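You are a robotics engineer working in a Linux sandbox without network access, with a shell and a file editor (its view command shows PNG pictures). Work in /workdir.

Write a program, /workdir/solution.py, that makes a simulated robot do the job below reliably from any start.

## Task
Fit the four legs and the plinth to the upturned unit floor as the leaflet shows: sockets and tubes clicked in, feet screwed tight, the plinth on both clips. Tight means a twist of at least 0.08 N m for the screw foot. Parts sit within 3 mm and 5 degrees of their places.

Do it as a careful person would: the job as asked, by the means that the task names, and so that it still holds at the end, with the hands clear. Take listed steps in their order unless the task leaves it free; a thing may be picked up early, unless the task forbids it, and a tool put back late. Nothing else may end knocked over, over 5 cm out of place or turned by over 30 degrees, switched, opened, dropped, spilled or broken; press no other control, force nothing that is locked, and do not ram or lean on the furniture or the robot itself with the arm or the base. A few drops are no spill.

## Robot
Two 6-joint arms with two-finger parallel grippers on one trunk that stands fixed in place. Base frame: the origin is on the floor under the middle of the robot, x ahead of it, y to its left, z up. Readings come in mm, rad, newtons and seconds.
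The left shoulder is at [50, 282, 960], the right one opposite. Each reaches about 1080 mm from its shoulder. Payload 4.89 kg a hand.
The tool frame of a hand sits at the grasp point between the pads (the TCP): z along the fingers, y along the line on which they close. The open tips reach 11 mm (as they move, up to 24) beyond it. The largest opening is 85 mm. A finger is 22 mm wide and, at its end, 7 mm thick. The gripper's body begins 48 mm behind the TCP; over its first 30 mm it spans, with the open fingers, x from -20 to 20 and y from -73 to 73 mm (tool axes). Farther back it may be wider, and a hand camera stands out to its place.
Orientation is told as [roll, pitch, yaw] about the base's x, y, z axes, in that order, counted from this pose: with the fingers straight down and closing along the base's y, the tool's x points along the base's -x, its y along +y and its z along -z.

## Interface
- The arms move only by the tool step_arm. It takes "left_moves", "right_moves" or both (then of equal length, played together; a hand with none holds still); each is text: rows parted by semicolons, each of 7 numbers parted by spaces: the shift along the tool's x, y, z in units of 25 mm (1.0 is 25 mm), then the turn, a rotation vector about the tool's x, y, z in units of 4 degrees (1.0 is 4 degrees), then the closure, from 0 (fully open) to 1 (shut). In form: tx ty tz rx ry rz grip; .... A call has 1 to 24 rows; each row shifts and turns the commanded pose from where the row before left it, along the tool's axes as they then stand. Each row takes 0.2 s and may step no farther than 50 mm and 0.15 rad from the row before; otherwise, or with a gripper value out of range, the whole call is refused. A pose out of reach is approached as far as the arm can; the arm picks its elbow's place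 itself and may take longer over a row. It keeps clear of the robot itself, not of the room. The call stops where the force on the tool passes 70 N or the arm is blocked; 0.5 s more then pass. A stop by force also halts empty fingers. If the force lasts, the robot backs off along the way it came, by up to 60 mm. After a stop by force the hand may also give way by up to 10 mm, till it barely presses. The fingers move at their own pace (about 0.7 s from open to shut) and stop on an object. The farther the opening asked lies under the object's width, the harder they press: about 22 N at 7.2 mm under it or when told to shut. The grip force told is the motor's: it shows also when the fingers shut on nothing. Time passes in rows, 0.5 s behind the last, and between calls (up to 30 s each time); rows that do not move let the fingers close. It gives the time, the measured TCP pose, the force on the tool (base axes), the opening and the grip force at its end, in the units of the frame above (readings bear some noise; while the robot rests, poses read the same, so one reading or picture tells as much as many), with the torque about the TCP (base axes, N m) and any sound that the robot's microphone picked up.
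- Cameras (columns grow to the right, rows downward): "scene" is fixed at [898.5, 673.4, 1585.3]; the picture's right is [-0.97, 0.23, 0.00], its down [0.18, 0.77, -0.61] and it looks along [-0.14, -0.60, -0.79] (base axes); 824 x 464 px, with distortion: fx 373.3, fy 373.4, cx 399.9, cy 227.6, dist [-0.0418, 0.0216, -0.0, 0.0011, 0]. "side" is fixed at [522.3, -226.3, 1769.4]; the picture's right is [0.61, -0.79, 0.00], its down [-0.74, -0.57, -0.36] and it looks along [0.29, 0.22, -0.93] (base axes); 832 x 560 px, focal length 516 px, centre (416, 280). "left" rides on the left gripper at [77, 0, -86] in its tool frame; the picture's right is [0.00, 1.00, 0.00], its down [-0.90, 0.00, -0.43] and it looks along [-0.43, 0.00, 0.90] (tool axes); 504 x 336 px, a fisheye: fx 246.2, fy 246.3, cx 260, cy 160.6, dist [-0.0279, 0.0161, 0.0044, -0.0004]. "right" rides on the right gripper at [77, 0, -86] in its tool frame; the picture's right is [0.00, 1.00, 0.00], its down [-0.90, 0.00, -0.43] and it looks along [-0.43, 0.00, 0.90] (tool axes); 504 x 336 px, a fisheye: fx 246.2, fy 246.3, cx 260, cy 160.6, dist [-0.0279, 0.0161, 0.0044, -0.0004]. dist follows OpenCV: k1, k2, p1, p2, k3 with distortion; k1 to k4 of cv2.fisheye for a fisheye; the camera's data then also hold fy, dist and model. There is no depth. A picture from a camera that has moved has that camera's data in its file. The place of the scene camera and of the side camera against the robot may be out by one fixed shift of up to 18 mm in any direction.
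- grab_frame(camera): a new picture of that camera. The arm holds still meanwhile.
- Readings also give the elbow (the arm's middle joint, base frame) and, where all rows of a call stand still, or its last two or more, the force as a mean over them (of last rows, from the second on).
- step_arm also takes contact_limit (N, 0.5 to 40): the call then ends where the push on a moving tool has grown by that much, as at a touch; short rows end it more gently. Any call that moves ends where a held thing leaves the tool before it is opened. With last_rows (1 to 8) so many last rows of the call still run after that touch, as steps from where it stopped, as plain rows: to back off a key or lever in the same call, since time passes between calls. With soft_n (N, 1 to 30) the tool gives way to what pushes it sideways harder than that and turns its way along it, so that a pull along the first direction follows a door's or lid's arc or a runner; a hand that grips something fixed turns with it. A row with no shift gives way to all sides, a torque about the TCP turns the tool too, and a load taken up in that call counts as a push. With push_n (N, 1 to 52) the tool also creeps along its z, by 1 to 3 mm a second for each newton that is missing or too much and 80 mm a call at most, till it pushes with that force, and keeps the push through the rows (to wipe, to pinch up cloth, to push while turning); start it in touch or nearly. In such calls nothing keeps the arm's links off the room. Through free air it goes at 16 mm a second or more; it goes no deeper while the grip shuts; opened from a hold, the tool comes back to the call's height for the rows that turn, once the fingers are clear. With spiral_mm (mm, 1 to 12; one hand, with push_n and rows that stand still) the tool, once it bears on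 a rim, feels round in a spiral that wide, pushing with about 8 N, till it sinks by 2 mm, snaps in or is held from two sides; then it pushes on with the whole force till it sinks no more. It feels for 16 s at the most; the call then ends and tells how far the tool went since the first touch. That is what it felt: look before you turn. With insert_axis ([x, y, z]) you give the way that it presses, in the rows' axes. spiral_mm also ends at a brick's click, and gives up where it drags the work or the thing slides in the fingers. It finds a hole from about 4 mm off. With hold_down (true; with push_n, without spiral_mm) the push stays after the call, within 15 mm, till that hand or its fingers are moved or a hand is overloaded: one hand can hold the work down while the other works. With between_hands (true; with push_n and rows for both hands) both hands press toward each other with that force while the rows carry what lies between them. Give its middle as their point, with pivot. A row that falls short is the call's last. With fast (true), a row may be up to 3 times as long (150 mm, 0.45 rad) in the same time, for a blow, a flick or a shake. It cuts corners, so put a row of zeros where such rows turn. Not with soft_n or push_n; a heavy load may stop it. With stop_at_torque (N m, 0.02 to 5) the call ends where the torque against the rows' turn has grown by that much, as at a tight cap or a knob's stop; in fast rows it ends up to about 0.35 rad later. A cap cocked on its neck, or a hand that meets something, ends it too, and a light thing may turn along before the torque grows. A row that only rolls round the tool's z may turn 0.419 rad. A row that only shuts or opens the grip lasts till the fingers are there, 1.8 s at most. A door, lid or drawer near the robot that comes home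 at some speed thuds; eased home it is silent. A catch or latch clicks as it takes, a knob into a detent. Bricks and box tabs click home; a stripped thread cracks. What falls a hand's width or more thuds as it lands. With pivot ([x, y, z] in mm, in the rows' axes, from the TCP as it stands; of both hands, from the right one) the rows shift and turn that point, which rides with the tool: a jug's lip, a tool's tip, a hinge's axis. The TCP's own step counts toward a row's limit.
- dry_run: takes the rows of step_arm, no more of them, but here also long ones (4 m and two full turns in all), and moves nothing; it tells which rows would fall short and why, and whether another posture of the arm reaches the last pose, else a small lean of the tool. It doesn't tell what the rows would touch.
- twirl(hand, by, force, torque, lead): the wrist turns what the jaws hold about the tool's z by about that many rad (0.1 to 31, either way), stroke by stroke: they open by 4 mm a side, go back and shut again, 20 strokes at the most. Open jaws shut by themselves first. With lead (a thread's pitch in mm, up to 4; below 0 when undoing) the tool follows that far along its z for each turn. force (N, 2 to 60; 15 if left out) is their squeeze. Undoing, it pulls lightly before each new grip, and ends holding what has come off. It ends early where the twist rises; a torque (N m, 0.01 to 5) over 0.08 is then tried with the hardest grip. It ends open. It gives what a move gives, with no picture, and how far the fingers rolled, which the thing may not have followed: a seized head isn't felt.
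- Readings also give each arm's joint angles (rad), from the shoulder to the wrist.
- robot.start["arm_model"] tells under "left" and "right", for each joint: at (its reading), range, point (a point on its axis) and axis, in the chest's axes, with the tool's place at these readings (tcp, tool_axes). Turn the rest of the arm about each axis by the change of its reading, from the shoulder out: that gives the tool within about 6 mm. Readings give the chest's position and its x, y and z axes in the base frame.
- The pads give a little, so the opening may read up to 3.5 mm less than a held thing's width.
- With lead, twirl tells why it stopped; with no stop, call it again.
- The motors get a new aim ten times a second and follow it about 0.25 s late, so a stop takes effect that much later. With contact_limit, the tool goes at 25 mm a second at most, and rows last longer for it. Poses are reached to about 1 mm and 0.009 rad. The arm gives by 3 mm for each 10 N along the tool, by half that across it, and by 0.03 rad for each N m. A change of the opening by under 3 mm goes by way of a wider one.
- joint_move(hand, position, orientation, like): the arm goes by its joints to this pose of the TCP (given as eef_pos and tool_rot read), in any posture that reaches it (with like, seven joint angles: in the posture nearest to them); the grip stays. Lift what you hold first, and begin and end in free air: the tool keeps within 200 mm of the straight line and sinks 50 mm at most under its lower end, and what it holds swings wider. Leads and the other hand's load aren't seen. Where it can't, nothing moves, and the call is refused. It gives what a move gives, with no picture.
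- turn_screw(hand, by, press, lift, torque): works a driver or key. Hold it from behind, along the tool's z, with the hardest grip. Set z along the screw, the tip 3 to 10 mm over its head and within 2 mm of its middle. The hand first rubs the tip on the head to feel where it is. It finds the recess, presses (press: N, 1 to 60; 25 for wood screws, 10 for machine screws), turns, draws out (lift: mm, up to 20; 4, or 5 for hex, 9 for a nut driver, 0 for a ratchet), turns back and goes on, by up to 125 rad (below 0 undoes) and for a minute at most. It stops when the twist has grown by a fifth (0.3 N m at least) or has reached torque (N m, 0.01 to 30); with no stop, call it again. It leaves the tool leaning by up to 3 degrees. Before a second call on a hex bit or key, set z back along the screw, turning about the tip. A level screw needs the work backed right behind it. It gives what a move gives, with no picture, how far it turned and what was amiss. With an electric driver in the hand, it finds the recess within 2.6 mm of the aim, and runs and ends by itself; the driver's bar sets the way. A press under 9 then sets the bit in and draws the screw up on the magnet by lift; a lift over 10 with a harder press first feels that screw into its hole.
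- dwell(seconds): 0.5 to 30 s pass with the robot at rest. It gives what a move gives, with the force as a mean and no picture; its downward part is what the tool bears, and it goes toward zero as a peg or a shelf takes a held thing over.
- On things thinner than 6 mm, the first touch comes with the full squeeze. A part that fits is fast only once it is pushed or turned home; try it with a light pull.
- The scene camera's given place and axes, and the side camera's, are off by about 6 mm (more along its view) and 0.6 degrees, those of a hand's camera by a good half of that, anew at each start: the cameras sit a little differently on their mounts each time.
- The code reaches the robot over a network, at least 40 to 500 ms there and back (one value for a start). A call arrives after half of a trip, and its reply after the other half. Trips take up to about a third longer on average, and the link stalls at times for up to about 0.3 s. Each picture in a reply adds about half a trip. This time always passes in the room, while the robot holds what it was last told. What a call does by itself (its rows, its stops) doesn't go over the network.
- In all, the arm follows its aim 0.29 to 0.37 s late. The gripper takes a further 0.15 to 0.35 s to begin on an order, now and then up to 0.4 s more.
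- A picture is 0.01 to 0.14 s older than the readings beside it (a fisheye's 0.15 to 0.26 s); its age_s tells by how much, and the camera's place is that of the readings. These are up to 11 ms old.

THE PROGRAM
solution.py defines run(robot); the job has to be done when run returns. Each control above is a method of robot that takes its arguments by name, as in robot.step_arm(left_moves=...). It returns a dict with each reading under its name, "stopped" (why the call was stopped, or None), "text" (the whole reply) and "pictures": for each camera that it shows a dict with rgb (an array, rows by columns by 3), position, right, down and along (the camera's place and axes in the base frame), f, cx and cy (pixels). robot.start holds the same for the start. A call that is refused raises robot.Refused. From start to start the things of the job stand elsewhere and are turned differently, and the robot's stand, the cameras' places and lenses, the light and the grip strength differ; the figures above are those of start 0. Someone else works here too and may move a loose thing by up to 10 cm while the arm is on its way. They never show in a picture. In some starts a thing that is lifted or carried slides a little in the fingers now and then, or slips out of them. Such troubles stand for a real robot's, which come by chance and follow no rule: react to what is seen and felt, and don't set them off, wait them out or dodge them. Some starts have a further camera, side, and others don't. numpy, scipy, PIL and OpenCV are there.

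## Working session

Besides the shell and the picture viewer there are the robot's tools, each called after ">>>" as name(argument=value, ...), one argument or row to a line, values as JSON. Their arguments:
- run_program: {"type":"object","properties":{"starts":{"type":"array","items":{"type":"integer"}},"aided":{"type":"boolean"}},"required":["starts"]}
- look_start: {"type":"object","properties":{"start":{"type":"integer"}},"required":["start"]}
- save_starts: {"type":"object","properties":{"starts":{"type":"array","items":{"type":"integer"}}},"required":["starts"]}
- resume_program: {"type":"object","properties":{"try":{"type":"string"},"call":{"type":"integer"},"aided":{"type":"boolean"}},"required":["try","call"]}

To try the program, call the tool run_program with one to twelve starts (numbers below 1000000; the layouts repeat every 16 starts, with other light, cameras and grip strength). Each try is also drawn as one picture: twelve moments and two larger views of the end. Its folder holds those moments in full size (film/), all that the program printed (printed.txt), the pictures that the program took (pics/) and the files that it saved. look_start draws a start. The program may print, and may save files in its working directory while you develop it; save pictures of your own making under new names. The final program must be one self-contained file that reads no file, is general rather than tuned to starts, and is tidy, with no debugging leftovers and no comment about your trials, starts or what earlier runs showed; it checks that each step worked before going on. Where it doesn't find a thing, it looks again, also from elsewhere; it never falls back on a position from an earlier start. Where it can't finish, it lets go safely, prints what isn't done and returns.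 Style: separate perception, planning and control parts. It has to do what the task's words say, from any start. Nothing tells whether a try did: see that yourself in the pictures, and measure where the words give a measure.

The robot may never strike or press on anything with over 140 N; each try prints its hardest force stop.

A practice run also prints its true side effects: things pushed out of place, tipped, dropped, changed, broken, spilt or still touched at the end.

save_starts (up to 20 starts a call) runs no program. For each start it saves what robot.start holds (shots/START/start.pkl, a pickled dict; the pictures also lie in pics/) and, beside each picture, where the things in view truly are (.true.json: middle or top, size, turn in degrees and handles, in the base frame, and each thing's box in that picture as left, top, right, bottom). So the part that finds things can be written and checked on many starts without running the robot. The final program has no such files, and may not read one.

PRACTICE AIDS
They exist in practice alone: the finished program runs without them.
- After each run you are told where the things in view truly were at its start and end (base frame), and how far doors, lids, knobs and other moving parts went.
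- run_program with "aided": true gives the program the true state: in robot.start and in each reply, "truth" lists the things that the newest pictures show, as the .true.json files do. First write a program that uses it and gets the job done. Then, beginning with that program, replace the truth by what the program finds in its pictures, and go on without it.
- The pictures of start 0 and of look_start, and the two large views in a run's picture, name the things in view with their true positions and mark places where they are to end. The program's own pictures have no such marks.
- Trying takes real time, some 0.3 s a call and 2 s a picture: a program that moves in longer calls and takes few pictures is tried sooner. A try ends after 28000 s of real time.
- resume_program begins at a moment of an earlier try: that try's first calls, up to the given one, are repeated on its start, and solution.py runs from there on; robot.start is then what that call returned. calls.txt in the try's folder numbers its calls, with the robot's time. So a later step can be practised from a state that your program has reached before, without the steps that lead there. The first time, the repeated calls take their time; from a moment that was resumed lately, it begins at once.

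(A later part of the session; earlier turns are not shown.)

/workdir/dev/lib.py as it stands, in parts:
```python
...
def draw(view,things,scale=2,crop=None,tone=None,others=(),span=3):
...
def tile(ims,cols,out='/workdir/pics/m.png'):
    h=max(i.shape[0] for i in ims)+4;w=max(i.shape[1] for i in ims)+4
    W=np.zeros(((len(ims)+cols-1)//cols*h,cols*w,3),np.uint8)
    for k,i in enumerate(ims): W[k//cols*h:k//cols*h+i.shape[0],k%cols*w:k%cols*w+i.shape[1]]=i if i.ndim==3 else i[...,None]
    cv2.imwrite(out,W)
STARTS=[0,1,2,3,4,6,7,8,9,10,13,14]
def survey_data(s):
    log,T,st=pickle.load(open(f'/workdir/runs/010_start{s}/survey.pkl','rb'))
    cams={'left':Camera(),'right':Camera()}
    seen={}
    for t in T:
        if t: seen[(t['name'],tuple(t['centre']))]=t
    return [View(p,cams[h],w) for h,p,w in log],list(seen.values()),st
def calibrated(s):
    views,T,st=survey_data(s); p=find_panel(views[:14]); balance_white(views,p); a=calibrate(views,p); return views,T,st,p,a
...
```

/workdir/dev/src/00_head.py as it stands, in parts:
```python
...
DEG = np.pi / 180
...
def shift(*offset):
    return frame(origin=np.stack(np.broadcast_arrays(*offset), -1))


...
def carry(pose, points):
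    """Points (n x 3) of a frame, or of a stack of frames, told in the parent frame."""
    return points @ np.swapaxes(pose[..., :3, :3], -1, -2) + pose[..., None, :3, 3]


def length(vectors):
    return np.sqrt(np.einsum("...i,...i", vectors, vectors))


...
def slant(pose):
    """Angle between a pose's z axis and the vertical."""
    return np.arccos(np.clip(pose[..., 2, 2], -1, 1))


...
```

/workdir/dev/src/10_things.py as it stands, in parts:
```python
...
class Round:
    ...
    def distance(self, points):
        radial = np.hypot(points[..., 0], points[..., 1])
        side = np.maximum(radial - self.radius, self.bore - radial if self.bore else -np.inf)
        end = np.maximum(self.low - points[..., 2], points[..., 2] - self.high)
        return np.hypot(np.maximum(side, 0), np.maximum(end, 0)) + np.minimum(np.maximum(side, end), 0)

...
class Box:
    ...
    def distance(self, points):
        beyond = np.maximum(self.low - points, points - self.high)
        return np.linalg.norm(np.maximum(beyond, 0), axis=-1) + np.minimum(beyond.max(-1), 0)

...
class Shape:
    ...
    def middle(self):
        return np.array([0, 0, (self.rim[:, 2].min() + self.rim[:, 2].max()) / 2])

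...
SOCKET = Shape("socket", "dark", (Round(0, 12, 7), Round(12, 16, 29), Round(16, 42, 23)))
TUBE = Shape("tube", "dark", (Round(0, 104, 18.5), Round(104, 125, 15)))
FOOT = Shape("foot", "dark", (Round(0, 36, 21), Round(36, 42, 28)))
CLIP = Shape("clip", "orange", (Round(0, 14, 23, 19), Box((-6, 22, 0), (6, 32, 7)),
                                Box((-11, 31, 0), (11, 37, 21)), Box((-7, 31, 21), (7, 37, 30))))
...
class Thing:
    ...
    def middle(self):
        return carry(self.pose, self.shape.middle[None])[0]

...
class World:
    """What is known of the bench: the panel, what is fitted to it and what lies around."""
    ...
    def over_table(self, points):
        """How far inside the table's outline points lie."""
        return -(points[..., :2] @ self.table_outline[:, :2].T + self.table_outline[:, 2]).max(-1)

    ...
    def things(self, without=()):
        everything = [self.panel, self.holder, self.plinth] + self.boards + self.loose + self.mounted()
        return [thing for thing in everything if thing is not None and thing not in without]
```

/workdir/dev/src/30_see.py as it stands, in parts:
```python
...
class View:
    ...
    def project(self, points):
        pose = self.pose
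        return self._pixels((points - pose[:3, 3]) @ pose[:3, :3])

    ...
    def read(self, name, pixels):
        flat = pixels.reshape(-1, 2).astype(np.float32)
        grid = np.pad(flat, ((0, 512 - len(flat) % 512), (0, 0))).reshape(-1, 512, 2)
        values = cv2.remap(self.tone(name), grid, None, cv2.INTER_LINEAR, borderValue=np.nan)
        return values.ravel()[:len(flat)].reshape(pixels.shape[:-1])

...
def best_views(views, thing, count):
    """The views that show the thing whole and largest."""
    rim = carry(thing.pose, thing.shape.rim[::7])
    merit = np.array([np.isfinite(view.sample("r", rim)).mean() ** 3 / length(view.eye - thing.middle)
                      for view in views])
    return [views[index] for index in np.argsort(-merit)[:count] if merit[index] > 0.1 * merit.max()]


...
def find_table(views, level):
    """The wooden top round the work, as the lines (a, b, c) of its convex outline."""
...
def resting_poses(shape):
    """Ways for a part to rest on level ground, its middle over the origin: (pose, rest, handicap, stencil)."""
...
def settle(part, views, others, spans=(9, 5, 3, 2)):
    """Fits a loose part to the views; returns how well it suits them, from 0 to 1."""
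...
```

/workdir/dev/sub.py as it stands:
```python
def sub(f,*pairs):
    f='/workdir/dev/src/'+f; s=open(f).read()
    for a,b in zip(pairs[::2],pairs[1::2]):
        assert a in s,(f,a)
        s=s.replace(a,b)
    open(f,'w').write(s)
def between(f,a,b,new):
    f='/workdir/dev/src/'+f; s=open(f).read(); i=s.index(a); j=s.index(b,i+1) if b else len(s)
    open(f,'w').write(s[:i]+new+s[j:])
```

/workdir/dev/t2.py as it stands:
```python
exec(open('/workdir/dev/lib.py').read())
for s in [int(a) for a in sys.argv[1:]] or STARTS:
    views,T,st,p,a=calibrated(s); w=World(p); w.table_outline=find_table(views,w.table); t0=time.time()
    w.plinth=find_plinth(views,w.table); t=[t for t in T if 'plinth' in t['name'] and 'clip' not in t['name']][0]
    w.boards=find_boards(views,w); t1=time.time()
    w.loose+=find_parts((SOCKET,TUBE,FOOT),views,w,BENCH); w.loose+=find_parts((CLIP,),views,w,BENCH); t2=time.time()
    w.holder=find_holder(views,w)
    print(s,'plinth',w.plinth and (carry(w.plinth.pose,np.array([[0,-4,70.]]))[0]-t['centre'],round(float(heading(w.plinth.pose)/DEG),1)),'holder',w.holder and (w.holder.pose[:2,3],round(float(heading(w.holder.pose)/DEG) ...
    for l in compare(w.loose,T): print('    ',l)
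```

```bash
cd /workdir; cat dev/src/30_see.py
```

```text
# ======================================================================================
# Perception
# ======================================================================================

BENCH = ((120, 1220), (-700, 700))       # the x and y range within the arms' reach


class Camera:
    """What is learnt about a hand camera: how it really sits on its mount and what white looks like."""

    def __init__(self):
        self.correction = np.eye(4)
        self.white = np.full(3, 200.0)


class View:
    """One picture from a hand camera."""
    WIDEST = 62 * DEG

    def __init__(self, picture, camera, opening):
        self.camera, self.rgb = camera, np.asarray(picture["rgb"])
        axes = np.column_stack([picture[name] for name in ("right", "down", "along")])
        self.nominal = frame(Rotation.from_matrix(axes).as_matrix(), picture["position"])
        self.focal = np.array([picture["f"], picture.get("fy", picture["f"])])
        self.centre = np.array([picture["cx"], picture["cy"]])
        self.lens = np.append(np.asarray(picture["dist"])[::-1], 1.0)
        self.free = self._clear_of_hand(opening)
        self.tones = {}

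    @property
    def pose(self):
        return self.nominal @ self.camera.correction

    @property
    def eye(self):
        return self.pose[:3, 3]

    def _pixels(self, local):
        across = np.hypot(local[..., 0], local[..., 1]) + 1e-9
        angle = np.minimum(np.arctan2(across, local[..., 2]), 1.4)
        return self.centre + self.focal * local[..., :2] * (angle * np.polyval(self.lens, angle ** 2) / across)[..., None]

    def project(self, points):
        pose = self.pose
        return self._pixels((points - pose[:3, 3]) @ pose[:3, :3])

    def rays(self, pixels):
        flat = (pixels - self.centre) / self.focal
        bent = angle = length(flat)[..., None]
        for _ in range(6):
            angle = bent / np.polyval(self.lens, angle ** 2)
        return np.concatenate([unit(flat) * np.sin(angle), np.cos(angle)], -1) @ self.pose[:3, :3].T

    def on_level(self, pixels, level):
        rays = self.rays(pixels)
        return self.eye + rays * ((level - self.eye[2]) / np.minimum(rays[..., 2:], -1e-3))

    def _clear_of_hand(self, opening):
        free = np.zeros(self.rgb.shape[:2], np.uint8)
        cv2.circle(free, tuple(self.centre.astype(int)), int(self.focal[0] * self.WIDEST), 1, -1)
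        free[:2], free[-2:], free[:, :2], free[:, -2:] = 0, 0, 0, 0
        half, tip = opening / 2, finger_tip(opening)
        blocks = [Box((-21, -46, -85), (21, 46, -54))]
        for side in (-1, 1):
            for depth, inner, outer, back, front in ((13, half - 2, half + 9, tip - 40, tip + 2),
                                                     (15, half - 2, half + 17, tip - 52, tip - 34),
                                                     (15, half + 5, half + 32, -62, tip - 46),
                                                     (20, 0.6 * half, half + 10, -62, tip - 52),
                                                     (20, 0.4 * half, 76, -85, -58),
                                                     (20, half - 4, half + 24, -62, tip - 44)):
                blocks.append(Box((-depth, side * inner, back), (depth, side * outer, front)))
        for block in blocks:
            points = np.vstack([points for points, _ in block.edges(None, 4)])
            pixels = self._pixels(carry(inverse(CAMERA_ON_TOOL), points))
            cv2.fillConvexPoly(free, cv2.convexHull(np.round(pixels).astype(np.int32)), 0)
        return free

    def tone(self, name):
        """A map that is high where the picture has the named colour, and NaN where the hand is."""
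        if name not in self.tones:
            colours = cv2.GaussianBlur(self.rgb.astype(np.float32), (0, 0), 0.6) / self.camera.white
            self.tones[name] = np.where(self.free, TONES[name](*np.moveaxis(colours, -1, 0)), np.nan).astype(np.float32)
        return self.tones[name]

    def read(self, name, pixels):
        flat = pixels.reshape(-1, 2).astype(np.float32)
        grid = np.pad(flat, ((0, 512 - len(flat) % 512), (0, 0))).reshape(-1, 512, 2)
        values = cv2.remap(self.tone(name), grid, None, cv2.INTER_LINEAR, borderValue=np.nan)
        return values.ravel()[:len(flat)].reshape(pixels.shape[:-1])

    def sample(self, name, points, screens=()):
        """The tone at points; NaN where they are out of sight or behind one of the screens."""
        values = self.read(name, self.project(points))
        for screen in screens:
            seen = np.isfinite(values)
            values[seen] = np.where(screen.entry(self.eye, points[seen] - self.eye) < 0.99, np.nan, values[seen])
        return values


TONES = {
    "r": lambda r, g, b: r,
    "g": lambda r, g, b: g,
    "b": lambda r, g, b: b,
    "white": lambda r, g, b: ((g + b) / 2) ** 1.5,
    "dark edge": lambda r, g, b: -r ** 1.5,
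    "black": lambda r, g, b: ramp(r, 0.46, 0.32),
    "dark": lambda r, g, b: np.maximum(ramp(r, 0.30, 0.20), ramp(r, 0.72, 0.62) * ramp(abs(r - b), 0.13, 0.07)),
    "orange": lambda r, g, b: ramp((r - g) / (r + g + 0.1), 0.20, 0.32),
    "green": lambda r, g, b: ramp((g - np.maximum(r, b)) / (g + 0.1), 0.0, 0.12),
    "orange edge": lambda r, g, b: r - 1.35 * g,
    "green edge": lambda r, g, b: 2 * (g - r),
    "yellow": lambda r, g, b: 1.0 * ((g > 2.6 * b) & (g > 0.66 * r) & (g > 0.3)),
    "wood": lambda r, g, b: ramp((r - b) / (r + b + 0.1), 0.08, 0.16),
}


# ---- fitting a known shape to the edges in pictures

def outline(thing, eye, step):
    """Points on a thing's outline as seen from eye, and the outward direction at each."""
    shape, local = thing.shape, carry(inverse(thing.pose), eye[None])[0]
    lines = [line for solid in shape.solids for line in solid.edges(local, step)]
    points, tangents = (np.vstack(column) for column in zip(*lines))
    normals = unit(np.cross(points - local, tangents))
    ahead, behind = (np.isfinite(shape.entry(local, points + side * normals - local)) for side in (0.2, -0.2))
    points, normals = points[ahead != behind], np.where(ahead[:, None], -normals, normals)[ahead != behind]
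    if shape.holes:
        points, normals = points[points[:, 2] == 0], normals[points[:, 2] == 0]
    for hole in shape.holes:
        ring, tangents = circle(HOLE_RADIUS, 0, step / 4)
        near = ring @ (local - (*hole, 0)) > 0
        points = np.vstack([points, ring[near] + (*hole, 0)])
        normals = np.vstack([normals, unit(np.cross(tangents, ring + (*hole, 0) - local))[near]])
    return carry(thing.pose, points), normals @ thing.pose[:3, :3].T


@dataclass
class Edges:
    """Outline points, and how far outward of each (in pixels; NaN if nowhere) the picture has the edge."""
    points: np.ndarray
    normals: np.ndarray
    scale: np.ndarray
    offset: np.ndarray


def find_edges(view, thing, others, span, tone):
    """Searches span mm to either side of the thing's outline for a fall in tone."""
    eye = view.eye
    distance = length(thing.middle - eye)
    points, normals = outline(thing, eye, round(max(1, distance / 100, thing.shape.size / 22)))
    outside = points + 2.5 * normals - eye
    clear = np.ones(len(points), bool)
    for other in others:
        bearing = length(unit(other.middle - eye) - unit(thing.middle - eye))
        if bearing < 1.3 * (thing.shape.size / distance + other.shape.size / length(other.middle - eye)):
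            blends = other.shape.tone == thing.shape.tone != "white"
            clear &= other.entry(eye, outside) >= (np.inf if blends else 0.995)
    points, normals = points[clear], normals[clear]
    pixels = view.project(points)
    across = view.project(points + normals) - pixels
    along = unit(view.project(points + np.cross(normals, unit(points - eye))) - pixels)
    across -= along * np.sum(across * along, -1, keepdims=True)
    scale = length(across)
    widest = max(2.0, span * view.focal[0] / distance)
    steps = np.arange(-np.ceil(widest) - 1, np.ceil(widest) + 1.1, 0.5)
    profile = view.read(tone, pixels[:, None] + steps[:, None] * unit(across)[:, None])
    fall, steps = profile[:, :-2] - profile[:, 2:], steps[1:-1]
    seen = np.isfinite(fall[:, abs(steps) <= 2]).all(1)
    fall = np.nan_to_num(fall[seen])
    peaks = (fall[:, 1:-1] >= fall[:, :-2]) & (fall[:, 1:-1] > fall[:, 2:]) & (fall[:, 1:-1] > 0.03)
    merit = peaks * np.sqrt(abs(fall[:, 1:-1])) * np.exp(-(steps[1:-1] / widest) ** 2)
    best, rows = merit.argmax(1) + 1, np.arange(len(fall))
    before, at, after = fall[rows, best - 1], fall[rows, best], fall[rows, best + 1]
    offset = steps[best] + 0.25 * (after - before) / np.maximum(2 * at - before - after, 1e-6)
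    return Edges(points[seen], normals[seen], scale[seen], np.where(peaks.any(1), offset, np.nan))


def motion_slopes(edges, pivot):
    """Pixels that each edge moves per mm and per rad of a motion in the pivot frame's axes."""
    normals = edges.normals @ pivot[:3, :3]
    arms = (edges.points - pivot[:3, 3]) @ pivot[:3, :3]
    return edges.scale[:, None] * np.hstack([normals, np.cross(arms, normals)])


def motion(twist):
    return frame(Rotation.from_rotvec(twist[3:]).as_matrix(), twist[:3])


def solve_edges(slopes, offsets, spread, so_far):
    """Robust least squares for a step, held near the first guess by the spread of each unknown."""
    found = np.isfinite(offsets)
    slopes, offsets = slopes[found] * spread, offsets[found]
    step, prior = np.zeros(len(spread)), so_far / np.maximum(spread, 1e-9)
    for _ in range(6 if len(offsets) else 0):
        errors = offsets - slopes @ step
        weights = 1 / (1 + (errors / max(0.3, 1.5 * np.median(abs(errors)))) ** 2) ** 2
        step = np.linalg.solve(slopes.T * weights @ slopes + np.eye(len(spread)), slopes.T * weights @ offsets - prior)
    return step * spread


def edge_tone(shape, span):
    """A wide search goes by the thing's colour, a narrow one by a map that keeps edges in their place."""
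    return shape.tone + " edge" if span < 5 and shape.tone != "white" else shape.tone


def fit(things, views, others, spread, spans=(10, 6, 3, 2), axes=np.eye(4)):
    """Moves things as one body onto their edges in the views; spread says how freely along and about axes.

    Returns the motion and the share of the outline in view that then lies on an edge.
    """
    pivot, spread = frame(axes[:3, :3], things[0].middle), np.array(spread, float)
    twist, moved, agreement = np.zeros(6), np.eye(4), 0.0
    for span in spans:
        placed = [Thing(thing.shape, moved @ thing.pose) for thing in things]
        edges = [find_edges(view, thing, others + [t for t in placed if t is not thing], span,
                            edge_tone(thing.shape, span)) for view in views for thing in placed]
        slopes = np.vstack([motion_slopes(each, pivot) for each in edges])
        offsets = np.concatenate([each.offset for each in edges])
        step = solve_edges(slopes, offsets, spread, twist)
        twist += step
        moved = pivot @ motion(twist) @ inverse(pivot)
        allowed = np.concatenate([np.maximum(1.0, each.scale) for each in edges])
        agreement = np.sum(abs(offsets - slopes @ step) < allowed) / max(len(offsets), 25)
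    return moved, agreement


# ---- the panel and the cameras' own errors

def yellow_patches(view):
    """Convex outlines of the yellow patches that lie wholly in view."""
    inner = cv2.erode(view.free, np.ones((3, 3)))
    yellow = cv2.dilate(np.uint8(view.tone("yellow") > 0), np.ones((3, 3)))
    contours, _ = cv2.findContours(yellow, cv2.RETR_EXTERNAL, cv2.CHAIN_APPROX_NONE)
    return [cv2.convexHull(c)[:, 0].astype(float) for c in contours
            if cv2.contourArea(c) > 120 and inner[c[:, 0, 1], c[:, 0, 0]].all()]


def nearest_point(eyes, rays):
    across = np.eye(3) - rays[:, :, None] * rays[:, None]
    return np.linalg.lstsq(across.sum(0), np.einsum("nij,nj->i", across, eyes), rcond=None)[0]


def find_panel(views):
    """The panel, roughly, from its yellow label; None if no two views agree on one."""
    patches = [(view, hull) for view in views for hull in yellow_patches(view)]
    eyes = np.array([view.eye for view, _ in patches])
    rays = np.array([view.rays(np.array(cv2.minAreaRect(hull.astype(np.float32))[0])) for view, hull in patches])
    best, most = None, 1
    for pair in map(list, itertools.combinations(range(len(patches)), 2)):
        if rays[pair[0]] @ rays[pair[1]] > np.cos(12 * DEG):
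            continue
        point = nearest_point(eyes[pair], rays[pair])
        boxes = {}
        for index in np.flatnonzero(length(np.cross(point - eyes, rays)) < 14):
            view, hull = patches[index]
            box = cv2.minAreaRect(view.on_level(hull, point[2])[:, :2].astype(np.float32))
            if 0.6 < box[1][0] * box[1][1] / LABEL_AREA < 1.3 and 2 < max(box[1]) / min(box[1]) < 4:
                boxes[index] = (box[2] + 90 * (box[1][1] > box[1][0])) * DEG
        if len(boxes) > most:
            best, most = boxes, len(boxes)
    if best is None:
        return None
    label = nearest_point(eyes[list(best)], rays[list(best)])
    yaw = np.angle(np.exp(2j * np.array(list(best.values()))).sum()) / 2
    poses = frame(origin=label) @ turn(Z, [yaw, yaw + np.pi]) @ shift(0, -LABEL_MIDDLE, 0)
    fits = [fit([Thing(PANEL, pose)], views, [], (30, 30, 30, 0, 0, 0.2), (20, 14, 10, 6, 4)) for pose in poses]
    side = int(fits[1][1] > fits[0][1])
    return Thing(PANEL, fits[side][0] @ poses[side])


def balance_white(views, panel):
    face = carry(panel.pose, lattice(np.linspace(-60, 60, 5), np.linspace(-100, 20, 5), [0]).reshape(-1, 3))
    for camera in {view.camera for view in views}:
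        own = [view for view in views if view.camera is camera]
        camera.white = camera.white * [np.nanmedian([view.sample(channel, face) for view in own]) for channel in "rgb"]
        for view in own:
            view.tones.clear()


def calibrate(views, panel):
    """Fits the panel's place and both cameras' mounts to the panel's edges; returns the share that agrees."""
    cameras = list({view.camera: None for view in views})
    spread = np.concatenate([[30, 30, 30, 0, 0, 0.2]] + [[3, 3, 6, 0.006, 0.006, 0.006]] * len(cameras))
    twist, first = np.zeros(len(spread)), panel.pose
    for camera in cameras:
        camera.correction = np.eye(4)
    for span in (12, 10, 6, 4, 3, 3, 3):
        slopes, offsets = [], []
        for view in views:
            edges = find_edges(view, panel, [], span, "white")
            block = np.zeros((len(edges.offset), 1 + len(cameras), 6))
            block[:, 0] = motion_slopes(edges, panel.pose)
            block[:, 1 + cameras.index(view.camera)] = -motion_slopes(edges, view.pose)
            slopes.append(block.reshape(-1, len(spread)))
            offsets.append(edges.offset)
        slopes, offsets = np.vstack(slopes), np.concatenate(offsets)
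        twist += solve_edges(slopes, offsets, spread, twist)
        panel.pose = first @ motion(twist[:6])
        for camera, error in zip(cameras, twist[6:].reshape(-1, 6)):
            camera.correction = motion(error)
    return np.mean(abs(offsets) < 0.8)


# ---- things that stand or lie around

def consensus(views, tone, points, screens=()):
    """Mean tone at each point over the views that see it, played down where they are few."""
    total, count = np.zeros(points.shape[:-1]), np.zeros(points.shape[:-1])
    for view in views:
        values = view.sample(tone, points, screens)
        total += np.nan_to_num(values)
        count += np.isfinite(values)
    return total / np.maximum(count, 3)


def best_views(views, thing, count):
    """The views that show the thing whole and largest."""
    rim = carry(thing.pose, thing.shape.rim[::7])
    merit = np.array([np.isfinite(view.sample("r", rim)).mean() ** 3 / length(view.eye - thing.middle)
                      for view in views])
    return [views[index] for index in np.argsort(-merit)[:count] if merit[index] > 0.1 * merit.max()]


def bench_grid(level, step, window):
    (x0, x1), (y0, y1) = window
    return lattice(np.arange(x0, x1, step), np.arange(y0, y1, step), np.atleast_1d(level))


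def find_table(views, level):
    """The wooden top round the work, as the lines (a, b, c) of its convex outline."""
    points = bench_grid(level, 10, BENCH)[:, :, 0]
    wood = ndimage.binary_opening(consensus(views, "wood", points) > 0.75, np.ones((3, 3)))
    labels, _ = ndimage.label(ndimage.binary_dilation(wood, iterations=5))
    top = wood & (labels == 1 + np.bincount(labels[wood])[1:].argmax())
    return ConvexHull(points[top][:, :2]).equations


def find_plinth(views, table):
    """The plinth standing on its long edge, its pockets toward its own -y; None if it isn't seen."""
    points = bench_grid(table + 130, 5, BENCH)[:, :, 0]
    labels, count = ndimage.label(consensus(views, "green", points) > 0.7)
    if not count:
        return None
    ridge = points[labels == 1 + np.bincount(labels.ravel())[1:].argmax()]
    along = np.linalg.svd(ridge - ridge.mean(0), full_matrices=False)[2][0]
    plinth = Thing(PLINTH, shift(*ridge.mean(0)[:2], table + 6) @ turn(Z, np.arctan2(along[1], along[0])))
    plinth.views = best_views(views, plinth, 10)
    moved, agreement = fit([plinth], plinth.views, [], (30, 30, 5, 0, 0, 0.2), (25, 15, 8, 4, 3))
    poses = moved @ plinth.pose @ turn(Z, [0, np.pi])
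    pockets = np.array([[x, -16, POCKET_LEVEL + 11] for x in (-105, -95, -85, 85, 95, 105)])
    shade = [consensus(views, "black", carry(pose, pockets), [Thing(PLINTH, pose)]).mean() for pose in poses]
    plinth.pose = poses[np.argmax(shade)]
    return plinth if agreement > 0.5 else None


def find_holder(views, world):
    """The block with four holes in which some sockets come; None if there is none to be seen."""
    points = bench_grid(world.table + 18, 2.5, BENCH)[:, :, 0]
    shade = consensus(views, "black", points)
    spots = ndimage.uniform_filter(shade, 3) - ndimage.maximum_filter(shade, footprint=np.pad(np.zeros((13, 13)), 1, constant_values=1))
    holes = list(points[(spots > 0.3) & (spots == ndimage.maximum_filter(spots, 9))])
    holes += [part.pose[:3, 3] for part in world.loose if part.shape is SOCKET and part.pose[2, 3] > world.table + 3]
    holes, pattern, best, most = np.reshape(holes, (-1, 3))[:, :2], np.pad(HOLDER.holes, ((0, 0), (0, 1))), None, 2
    for a, b in itertools.permutations(holes, 2):
        if abs(length(b - a) - 90) < 6:
            pose = shift(*(a + b) / 2, world.table + 18) @ turn(Z, np.arctan2(*(b - a)[::-1])) @ shift(0, 45, 0)
            matches = np.sum(cKDTree(holes).query(carry(pose, pattern)[:, :2])[0] < 7)
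            if matches > most:
                best, most = pose, matches
    return None if best is None else Thing(HOLDER, best)


def textured_points(views):
    """Points in space that two views show with the same look."""
    sift, features, points = cv2.SIFT_create(contrastThreshold=0.03), [], [np.zeros((0, 3))]
    for view in views:
        marks, looks = sift.detectAndCompute(cv2.cvtColor(view.rgb, cv2.COLOR_RGB2GRAY), view.free)
        if len(marks) > 1:
            features.append((view.eye, view.rays(np.array([mark.pt for mark in marks])), unit(np.sqrt(looks))))
    for (eye_a, rays_a, looks_a), (eye_b, rays_b, looks_b) in itertools.combinations(features, 2):
        on_line = abs(unit(np.cross(rays_a, eye_b - eye_a)) @ rays_b.T) < 0.005
        alike = looks_a @ looks_b.T * on_line
        match = alike.argmax(1)
        a, b = rays_a, rays_b[match]
        normal = np.cross(a, b)
        depth = np.sum(np.cross(eye_b - eye_a, b) * normal, 1) / (np.sum(normal ** 2, 1) + 1e-9)
        good = (alike.max(1) > 0.9) & (length(normal) > 0.2) & (depth > 100) & (depth < 900)
        points.append(eye_a + (a * depth[:, None])[good])
    return np.vstack(points)


def find_boards(views, world):
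    """Printed boards that stand on the bench, such as the leaflet, as boxes to keep clear of."""
    points = textured_points(views)
    points = points[(points[:, 2] > world.table + 40) & (points[:, 2] < world.table + 360)]
    for thing in world.things():
        points = points[thing.distance(points) > 15]
    boards, random = [], np.random.default_rng(0)
    while len(points) > 40:
        tree = cKDTree(points)
        seeds = points[random.integers(len(points), size=600)]
        pairs = points[np.take_along_axis(tree.query(seeds, 40)[1], random.integers(10, 40, size=(600, 2)), 1)]
        normals = unit(np.cross(pairs[:, 0] - seeds, pairs[:, 1] - seeds))
        offsets = points - seeds[:, None]
        near = (abs(np.sum(offsets * normals[:, None], -1)) < 5) & (length(offsets) < 300)
        sheet = near[np.argmax(near.sum(1) * (abs(normals[:, 2]) < 0.8) * (length(normals) > 0.5))]
        if sheet.sum() < 40:
            break
        for _ in range(3):
            middle = points[sheet].mean(0)
            normal = np.linalg.svd(points[sheet] - middle, full_matrices=False)[2][2]
            sheet = (abs((points - middle) @ normal) < 6) & (cKDTree(points[sheet]).query(points)[0] < 60)
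        normal *= np.sign(normal[2])
        level = unit(np.cross(Z, normal))
        pose = frame(np.column_stack([level, np.cross(normal, level), normal]), middle)
        low, high = np.percentile(carry(inverse(pose), points[sheet]), (1, 99), axis=0)
        foot = (world.table - middle[2]) / max(pose[2, 1], 0.3)
        box = Box((low[0] - 35, foot, -150), (high[0] + 35, high[1] + 35, 3))
        boards.append(Thing(Shape("board", "white", (box,)), pose))
        points = points[(boards[-1].distance(points) > 20) & ~sheet]
    return boards


# How each part can come to rest: (tilt from upright, turns about its own axis, how unlikely).
RESTS = {
    SOCKET: ((0, (0,), 0), (27, (0,), 0), (103, (0,), 0.06), (180, (0,), 0.06)),
    TUBE: ((0, (0,), 0), (90, (0,), 0.06)),
    FOOT: ((0, (0,), 0), (79, (0,), 0.06), (180, (0,), 0.06)),
    CLIP: ((0, (0,), 0), (165, (90,), 0.06), (90, (-35, 35, 145, 215), 0.06)),
}
VOXEL = 5.0


@cache
def resting_poses(shape):
    """Ways for a part to rest on level ground, its middle over the origin: (pose, rest, handicap, stencil)."""
    ways = []
    for index, (tilt, rolls, handicap) in enumerate(RESTS[shape]):
        headings = np.arange(0, 360, 24) if tilt % 180 or shape is CLIP else [0]
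        for yaw, roll in itertools.product(headings, rolls):
            pose = turn(Z, yaw * DEG) @ turn(Y, tilt * DEG) @ turn(Z, roll * DEG) @ shift(*-shape.middle)
            pose[2, 3] -= carry(pose, shape.rim)[:, 2].min()
            ways.append((pose, index, handicap, stencil(Thing(shape, pose))))
    return ways


def stencil(thing):
    """Some voxels inside a thing and some close around it."""
    high = np.minimum(abs(carry(thing.pose, thing.shape.rim)).max(0) / VOXEL + 3, (16, 16, 30)).astype(int)
    cells = lattice(np.arange(-high[0], high[0] + 1), np.arange(-high[1], high[1] + 1), np.arange(high[2]))
    depth = thing.distance((cells + 0.5 * Z) * VOXEL)
    sheltered = np.flip(np.maximum.accumulate(np.flip(depth < 0, 2), 2), 2)
    random = np.random.default_rng(0)
    groups = cells[depth < (0 if thing.shape is CLIP else -2)], cells[(depth > 5) & (depth < 12) & ~sheltered]
    return [random.permutation(group)[:70] for group in groups]


def propose(shapes, views, world, window, screens):
    """Guesses (score, thing, rest, handicap) where the views agree on a part's colour, best first."""
    points = bench_grid(world.table + VOXEL * (np.arange(36) + 0.5), VOXEL, np.array(window) + (-80, 80))
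    tone, volume = shapes[0].tone, np.zeros(points.shape[:-1], np.float32)
    seeds = consensus(views, tone, points[:, :, [2, 6]], screens).max(-1) > 0.7
    seeds &= world.over_table(points[:, :, 0]) > -15
    for known in world.loose + world.mounted():
        seeds &= known.distance(points[:, :, 4]) > 4
    inner = (slice(16, -16),) * 2
    seeds = ndimage.binary_opening(seeds, np.ones((2, 2)) if tone == "dark" else np.ones((1, 1)))
    near = ndimage.binary_dilation(seeds, iterations=4)
    volume[near] = consensus(views, tone, points[near], screens)
    spots = np.argwhere(ndimage.binary_dilation(seeds, iterations=3)[inner]) + 16
    starts, strides = np.ravel_multi_index((*spots.T, 0), volume.shape), np.array(volume.strides) // 4
    raised = np.max([thing.distance(points[tuple(spots.T)][:, 2]) < 5 for thing in (world.panel, world.holder) if thing], 0)
    guesses = []
    for shape in shapes:
        for pose, rest, handicap, voxels in resting_poses(shape):
            inside, around = (cells @ strides for cells in voxels)
            for level in (0, 1, 4) if shape is SOCKET and rest == 0 else (0, 4):
                cells = (starts + level)[:, None]
                score = volume.ravel()[cells + inside].mean(1) - 0.7 * volume.ravel()[cells + around].mean(1)
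                score = np.where(raised | (level < 4), score, 0)
                while len(score) and score.max() > 0.42:
                    spot = spots[score.argmax()]
                    place = shift(*points[spot[0], spot[1], 0, :2], world.table + level * VOXEL) @ pose
                    guesses.append((score.max(), Thing(shape, place), rest, handicap))
                    score[length(spots - spot) < 7] = 0
    return sorted(guesses, key=lambda guess: -guess[0])


def likeness(part, views, others):
    """How well the colours within a part's outline suit it, from 0 to 1."""
    core = carry(part.pose, part.shape.rim[::3] * (0.8, 0.8, 0.8) + 0.2 * part.shape.middle)
    if part.shape is CLIP:
        core = carry(part.pose, np.vstack([circle(21, 7, 8)[0], [[0, 34, 10], [0, 34, 20]]]))
    screens = [other for other in others if other.shape.tone != part.shape.tone]
    values = np.array([view.sample(part.shape.tone, core, screens) for view in views])
    fill = np.nansum(values) / max(np.isfinite(values).sum(), 1)
    facing = [view for view in views if unit(view.eye - part.middle) @ part.pose[:3, 2] > 0.6]
    if part.shape in (SOCKET, FOOT) and facing:
        top = np.nanmedian([view.sample("r", carry(part.pose, circle(9, 42, 5)[0])) for view in facing])
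        fill *= 0.5 if (top > 0.28) != (part.shape is FOOT) else 1
    return fill


def settle(part, views, others, spans=(9, 5, 3, 2)):
    """Fits a loose part to the views; returns how well it suits them, from 0 to 1."""
    upright = abs(part.pose[2, 2]) > 0.999
    spread = (10, 10, 3, 0.03, 0.03, 0.4) if upright else (10, 10, 3, 0.3, 0.3, 0.3)
    moved, agreement = fit([part], views, others, spread, spans)
    part.pose = moved @ part.pose
    return agreement * likeness(part, views, others)


def find_parts(shapes, views, world, window):
    """Parts of these shapes (all of one tone) within the window that the world does not yet know."""
    screens = [thing for thing in [world.plinth] + world.boards if thing]
    guesses, found = propose(shapes, views, world, window, screens), []
    while guesses:
        centre = guesses[0][1].middle
        rivals = {}
        for score, part, rest, handicap in guesses:
            if length((part.middle - centre)[:2]) < 22 and score > guesses[0][0] - 0.2:
                rivals.setdefault((part.shape, rest), []).append((part, handicap))
        others, chosen = world.things() + found, best_views(views, guesses[0][1], 7)
        others = [other for other in others if other.distance(centre[None])[0] < 200]
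        trials = [trial for group in rivals.values() for trial in group[:2]]
        rough = np.array([settle(part, chosen[:4], others, (9, 4)) - handicap for part, handicap in trials])
        trials = [trials[index] for index in np.argsort(-rough)[:3] if rough[index] > max(rough.max() - 0.2, 0.25)]
        merits = [settle(part, chosen, others, (6, 3, 2)) - handicap for part, handicap in trials]
        part = trials[np.argmax(merits)][0] if trials else None
        if part and max(merits) > 0.35 and all(other.distance(part.middle[None])[0] > 2 for other in others):
            part.views, part.merit = chosen, max(merits)
            found.append(part)
            guesses = [guess for guess in guesses if part.distance(guess[1].middle[None])[0] > 14]
        guesses = [guess for guess in guesses if length((guess[1].middle - centre)[:2]) >= 22]
    return sorted(found, key=lambda part: -part.merit)
```

View /workdir/start0/pics/000_side.png

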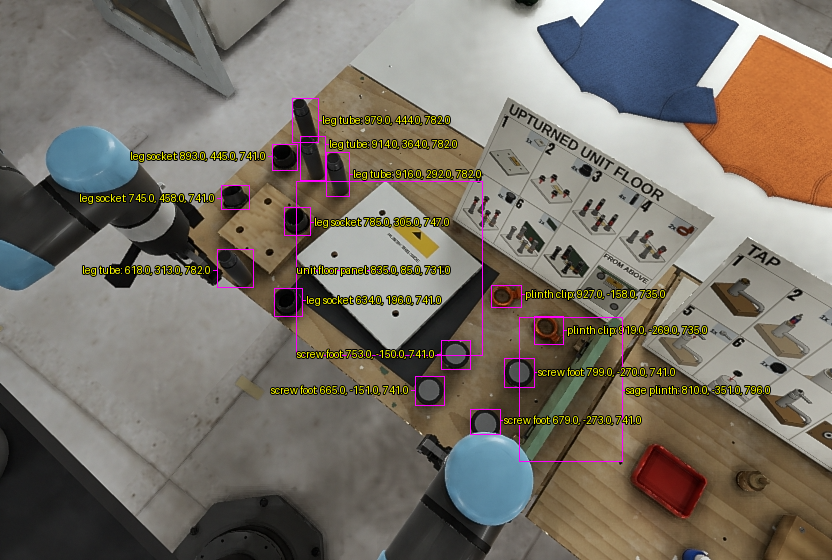

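```bash
cd /workdir; cat > /tmp/a.py <<'E'
exec(open('/workdir/dev/lib.py').read())
for s in STARTS:
    views,T,st=survey_data(s)
    print(s,' | '.join(f"{t['name'].split()[-1] if not t['name'][-1].isdigit() else t['name'].split()[-2]}{[int(x) for x in t['centre']]}{'T%d'%t['tilt'] if t.get('tilt',0)>3 else ''}" for t in T if any(k in t['name'] for k in ('socket','tube','foot','clip'))).replace(', ',','))
print(T[0], [t['name'] for t in T])
E
python /tmp/a.py; cat dev/e7.py | head -80; cat dev/pr.sh
```

```text
0 clip[927,-158,735] | clip[919,-269,735] | socket[745,458,741]T27 | socket[893,445,741] | socket[634,196,741] | socket[785,305,747] | tube[916,292,782] | tube[914,364,782] | tube[618,313,782] | tube[979,444,782] | foot[665,-151,741] | foot[679,-273,741] | foot[753,-150,741] | foot[799,-270,741]
1 clip[787,-220,735] | clip[824,-318,735] | socket[575,467,741] | socket[588,191,742]T23 | socket[685,345,747] | socket[595,345,747] | tube[910,163,782] | tube[883,286,782] | tube[797,406,782] | tube[947,350,782] | foot[572,-221,741] | foot[584,-316,741] | foot[701,-217,741] | foot[673,-311,741]
2 clip[859,-189,735] | clip[958,-287,735] | socket[692,463,741]T27 | socket[634,323,741]T27 | socket[784,453,742]T13 | socket[840,249,741] | tube[1101,232,782] | tube[629,182,782] | tube[971,370,782] | tube[1084,420,782] | foot[630,32,741] | foot[692,-275,741] | foot[718,-184,741] | foot[792,-290,741]
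3 clip[822,-276,735] | clip[780,-387,735] | socket[593,367,741] | socket[595,205,747] | socket[689,374,741] | socket[739,252,741]T27 | tube[945,113,782] | tube[767,322,782] | tube[821,195,782] | tube[931,355,782] | foot[681,-290,741] | foot[575,-293,741] | foot[527,-212,741] | foot[691,-382,741]
4 clip[885,-57,735] | clip[837,-164,735] | socket[841,503,741]T27 | socket[632,352,741]T27 | socket[894,369,741] | socket[1028,393,741] | tube[1005,199,782] | tube[1029,497,782] | tube[756,584,782] | tube[830,576,782] | foot[616,177,741] | foot[637,-163,741] | foot[761,-56,741] | foot[633,-52,741]
6 clip[927,-207,735] | clip[917,-335,735] | socket[625,358,741]T27 | socket[695,255,747] | socket[910,297,741] | socket[919,406,741] | tube[619,191,782] | tube[722,429,782] | tube[771,190,782] | tube[996,320,782] | foot[705,-215,741] | foot[646,-318,741] | foot[821,-236,741] | foot[769,-322,741]
7 clip[877,-236,735] | clip[851,-323,735] | socket[573,406,741] | socket[588,206,742]T12 | socket[754,405,741]T27 | socket[794,283,741]T27 | tube[910,196,782] | tube[844,424,782] | tube[870,333,782] | tube[954,344,782] | foot[626,-196,741] | foot[664,-285,741] | foot[793,-213,741] | foot[765,-318,741]
8 clip[911,-281,735] | clip[927,-365,735] | socket[655,363,741] | socket[695,205,747] | socket[785,390,741] | socket[1031,164,741] | tube[613,-11,782] | tube[868,179,782] | tube[887,310,782] | tube[1085,256,782] | foot[799,-263,741] | foot[719,-317,741] | foot[616,-253,741] | foot[820,-343,741]
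9 clip[855,23,735] | clip[992,-92,735] | socket[310,-15,741] | socket[404,-263,741]T28 | socket[334,90,741] | socket[429,85,741] | tube[420,-36,782] | tube[269,173,782] | tube[218,-232,782] | tube[410,155,782] | foot[870,-227,741] | foot[970,-205,741] | foot[854,-141,741] | foot[867,-60,741]
10 clip[635,-185,735] | clip[877,-256,735] | socket[641,391,741]T27 | socket[640,278,741]T27 | socket[810,247,741]T27 | socket[998,240,741] | tube[751,486,782] | tube[892,286,782] | tube[1038,158,782] | tube[962,452,782] | foot[629,-62,741] | foot[712,-279,741] | foot[738,-169,741] | foot[898,-165,741]
13 clip[887,-146,735] | clip[849,-238,735] | socket[618,518,741] | socket[645,355,747] | socket[975,357,741] | socket[725,518,741] | tube[585,179,783]T4 | tube[830,346,782] | tube[793,442,782] | tube[893,458,782] | foot[636,-118,741] | foot[666,-220,741] | foot[788,-110,741] | foot[750,-214,741]
14 clip[804,-202,735] | clip[827,-313,735] | socket[645,345,747] | socket[572,225,741]T27 | socket[721,411,741] | socket[1084,181,741] | tube[809,303,782] | tube[974,73,782] | tube[966,154,782] | tube[816,395,782] | foot[605,-204,741] | foot[629,-330,741] | foot[725,-215,741] | foot[731,-330,741]
{'name': 'unit floor panel', 'centre': [725.0, 17.0, 731.0], 'size': [300.0, 270.0, 18.0], 'yaw': -178.0, 'tilt': 0, 'foot_top_z': [722.0, 740.0]} ['unit floor panel', 'plinth clip', 'plinth clip', 'sage plinth', 'leg socket', 'leg socket', 'leg socket', 'leg socket', 'leg tube', 'leg tube', 'leg tube', 'leg tube', 'screw foot', 'screw foot', 'screw foot', 'screw foot']
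def st(h,name):
    r=h.r.grab_frame(camera='side'); ts=h.truth(name,r)
    print('  ',name,[(t['centre'],t['yaw'],t['tilt']) for t in ts]); return ts
def clipgrab(h,near,yawoff,tilt,z0,zc):
    mv(h,'right',[near[0],near[1],900]); mv(h,'right',[near[0],near[1],800],g=0.2); h.quiet=1; h.send('right',[[0]*6+[0.2]]*8)
    c,t=now(h,'clip',near); a=t['yaw']*D; c=c-7*np.array([-np.sin(a),np.cos(a),0]); y=t['yaw']+yawoff
    R=lean(y,tilt,y); T=np.array([c[0],c[1],zc])-R[:,2]*z0
    mv(h,'right',T+[0,0,50],R); h.go2('right',T,R); h.setgrip('right',1); mv(h,'right',[T[0],T[1],930])
def screw(h,hd,P,turns):
    mv(h,hd,[P[0],P[1],960],lean(170,0)); 
def run(robot):
    h=H(robot); h.grip['left']=0.3
    clipgrab(h,[787,-220],-90,0,6,736.5)
    st(h,'clip')
    mv(h,'right',[782,0,930],lean(90,0))
    over(h,'right',[782,95,893],lean(179.9,0),930); h.pic('right','clip_v')
    for i in range(6): h.dz('right',-6,n=2,contact_limit=6)
    h.dz('right',-26,n=6,contact_limit=6); st(h,'clip'); away(h,'right',0.25,930); st(h,'clip')
    mv(h,'right',[782,0,930],lean(90,0)); mv(h,'right',[782,-200,930],Dn)
    clipgrab(h,[824,-318],90,0,6,736.5); st(h,'clip')
    over(h,'right',[782,-95+2,893],lean(0,0),930)
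    for i in range(6): h.dz('right',-6,n=2,contact_limit=6)
    h.dz('right',-26,n=6,contact_limit=6); st(h,'clip'); away(h,'right',0.25,930); st(h,'clip')
    st(h,'foot')
sed -E "s/'size': [^]]*\], //g; s/, 'foot_top_z[^}]*//g; s/\[?.hardest press.*//; s/\[.stops so far.*//; s/\[\"stopped in row.*//; s/; the commanded pose[^['\"]*//g; s/, 'stopped in row.*//; s/'//g; s/name: //; s/centre: //; s/gf [0-9.]*//; s/\.0,/,/g; s/\.0\]/]/g; s/, /,/g; s/stopped in row [0-9]* \([a-z ]*\): //" $1 | cut -c1-${2:-220}
```

```bash
cd /workdir; cat > /tmp/a.py <<'E'
exec(open('/workdir/dev/sub.py').read())
between('30_see.py','# How each part can come to rest','VOXEL = 5.0','''# How each part can come to rest: (tilt from upright, turns about its own axis).
RESTS = {
    SOCKET: ((0, (0,)), (27, (0,)), (103, (0,)), (180, (0,))),
    TUBE: ((0, (0,)), (90, (0,))),
    FOOT: ((0, (0,)), (79, (0,)), (180, (0,))),
    CLIP: ((0, (0,)), (165, (90,)), (90, (-35, 35, 145, 215))),
}
STANDING = 45 * DEG             # a part tilted farther has fallen over
''')
sub('30_see.py','''(pose, rest, handicap, stencil)."""
    ways = []
    for index, (tilt, rolls, handicap) in enumerate(RESTS[shape]):''','''(pose, tilt, stencil)."""
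    ways = []
    for tilt, rolls in RESTS[shape]:''',
'ways.append((pose, index, handicap, stencil','ways.append((pose, tilt * DEG, stencil',
'def propose(shapes, views, world, window, screens):\n    """Guesses (score, thing, rest, handicap)','def propose(shapes, views, world, window, screens, fallen):\n    """Guesses (score, thing, tilt)',
'''        for pose, rest, handicap, voxels in resting_poses(shape):
''','''        for pose, tilt, voxels in resting_poses(shape):
            if tilt > STANDING and not fallen:
                continue
''','shape is SOCKET and rest == 0','shape is SOCKET and tilt == 0','Thing(shape, place), rest, handicap))','Thing(shape, place), tilt))',
'world.over_table(points[:, :, 0]) > -15','world.over_table(points[:, :, 0]) > -40')
between('30_see.py','def find_parts(',None,'''def is_supported(part, world):
    """Whether a part's lowest point is on the table, on a board or down a hole of one."""
    lowest = carry(part.pose, part.shape.rim)[:, 2].min() - world.table
    levels = (1, 6, 19) if part.shape is SOCKET else (1, 19)
    return min(abs(lowest - level) for level in levels) < 4.5


def find_parts(shapes, views, world, window, fallen=False):
    """Parts of these shapes (all of one tone) within the window that the world does not yet know."""
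    screens = [thing for thing in [world.plinth] + world.boards if thing]
    guesses, found = propose(shapes, views, world, window, screens, fallen), []
    while guesses:
        centre = guesses[0][1].middle
        rivals = {}
        for score, part, tilt in guesses:
            if length((part.middle - centre)[:2]) < 22 and score > guesses[0][0] - 0.2:
                rivals.setdefault((part.shape, tilt), []).append(part)
        others, chosen = world.things() + found, best_views(views, guesses[0][1], 7)
        others = [other for other in others if other.distance(centre[None])[0] < 200]
        trials = [trial for group in rivals.values() for trial in group[:3]]
        rough = np.array([settle(part, chosen[:5], others, (9, 6, 4)) for part in trials])
        trials = [trials[index] for index in np.argsort(-rough)[:4] if rough[index] > max(rough.max() - 0.2, 0.25)]
        for part in trials:
            merit = settle(part, chosen, others, (6, 3, 2)) - 0.08 * (slant(part.pose) > STANDING)
            part.views, part.merit = chosen, merit * is_supported(part, world)
        part = max(trials, key=lambda part: part.merit, default=None)
        if part and part.merit > 0.4 and all(other.distance(part.middle[None])[0] > 2 for other in others):
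            found.append(part)
            guesses = [guess for guess in guesses if part.distance(guess[1].middle[None])[0] > 14]
        guesses = [guess for guess in guesses if length((guess[1].middle - centre)[:2]) >= 22]
    return sorted(found, key=lambda part: -part.merit)
''')
E
python /tmp/a.py; (python dev/t2.py 0 1 2 3 4 6 > /tmp/o1 2>&1 & python dev/t2.py 7 8 9 10 13 14 > /tmp/o2 2>&1; wait); cat /tmp/o1 /tmp/o2 | cut -c1-130 | sed 's/array//g'
```

```text
0 plinth (([-0.8, -0. ,  0.3]), 180.0) holder (([740.1, 349.7]), 0) 2 4 11 0s
     clip [919, -269, 735] T0 e[-1.  -0.9  1.5] dt2 dy-4 m0.66
1 plinth (([-0.1,  0.3, -1.1]), 179.9) holder (([640., 300.]), 0) 2 3 8 0s
2 plinth (([-0.1, -0.2, -0.9]), 179.9) holder (([740., 350.]), 0) 1 3 8 0s
     socket [634, 323, 741] T27 e[-1.4  0.3 -1.4] dt3 dy0 m0.51
3 plinth (([ 0.1,  0.4, -0.5]), -180.0) holder (([640.1, 250.2]), -90) 2 2 9 0s
     socket [739, 252, 741] T27 e[-0.6 -0.1 -1.4] dt-21 dy0 m0.54
4 plinth (([ 0.5, -0.8, -0.9]), 179.9) holder (([740., 450.]), 0) 2 2 9 0s
     clip [837, -164, 735] T0 e[ 0.2 -0.4  0.2] dt3 dy-4 m0.69
6 plinth (([ 0.6,  0.5, -0.4]), 180.0) holder (([740.1, 300.1]), -90) 2 2 8 0s
     tube [771, 190, 782] T0 e[-0.9 -1.2 -0.7] dt2 dy0 m0.59
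7 plinth (([-1. ,  0.7, -0.9]), 179.9) holder (([690., 300.]), 0) 2 5 9 0s
8 plinth (([-0.8,  1.2,  0.1]), 180.0) holder (([739.8, 249.9]), -90) 2 2 10 0s
9 plinth (([ 0.1, -0.6, -1.2]), -90.0) holder (([ 350., -160.]), 0) 1 2 9 0s
10 plinth (([ 0.1,  0.3, -0.5]), 180.0) holder (([740., 350.]), 0) 2 3 8 0s
     MISS clip [635.0, -185.0, 735.0] T0
13 plinth (([ 0.2,  0.8, -1. ]), 180.0) holder (([689.7, 399.8]), -90) 2 2 8 0s
     tube [585, 179, 783] T4 e[ 1.3 -0.2 -1.1] dt1 dy0 m0.55
14 plinth (([-0.6,  0.1, -1.1]), -180.0) holder (([690., 300.]), 0) 2 2 10 0s
```

```bash
cd /workdir; cat > /tmp/a.py <<'E'
exec(open('/workdir/dev/lib.py').read())
ims=[]
for s,c,sh in ((3,[739,252,741],SOCKET),(10,[635,-185,735],CLIP)):
    views,T,st,p,a=calibrated(s); w=World(p); w.table_outline=find_table(views,w.table)
    c=np.array(c,float)
    print(w.over_table(c))
    win=((c[0]-50,c[0]+50),(c[1]-50,c[1]+50))
    g=propose((sh,),views,w,win,[],False); print([(round(float(a),2),b.middle.round(),round(t/DEG)) for a,b,t in g[:6]])
    th=Thing(sh,shift(*c-sh.middle))
    vs=best_views(views,th,6)
    for a,b,t in g[:8]: print(round(t/DEG),round(settle(b,vs,w.things()),2),b.middle,round(slant(b.pose)/DEG),is_supported(b,w))
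    f=find_parts((sh,),views,w,win)
    for v in vs:
        u=v.project(c); ims.append(draw(v,f,4,(u[0]-28,u[1]-28,u[0]+28,u[1]+28)))
tile(ims,6)
E
python /tmp/a.py
```

```text
158.0
[(0.74, array([739., 247., 742.]), 27), (0.72, array([739., 252., 742.]), 27), (0.72, array([739., 252., 742.]), 27), (0.71, array([739., 252., 742.]), 27), (0.71, array([739., 252., 742.]), 27), (0.71, array([734., 252., 742.]), 27)]
27 0.51 [740.4 249.4 738.8] 13 True
27 0.58 [739.1 252.6 737.7] 20 False
27 0.55 [739.3 253.4 739.9] 36 False
27 0.6 [738.9 252.1 739.5] 39 False
27 0.73 [738.2 252.2 739.1] 23 True
27 0.72 [738.4 251.9 739.4] 21 True
27 0.75 [738.2 252.  739.2] 22 True
27 0.6 [739.  251.9 739.7] 35 False
41.13466389198197
[]
```

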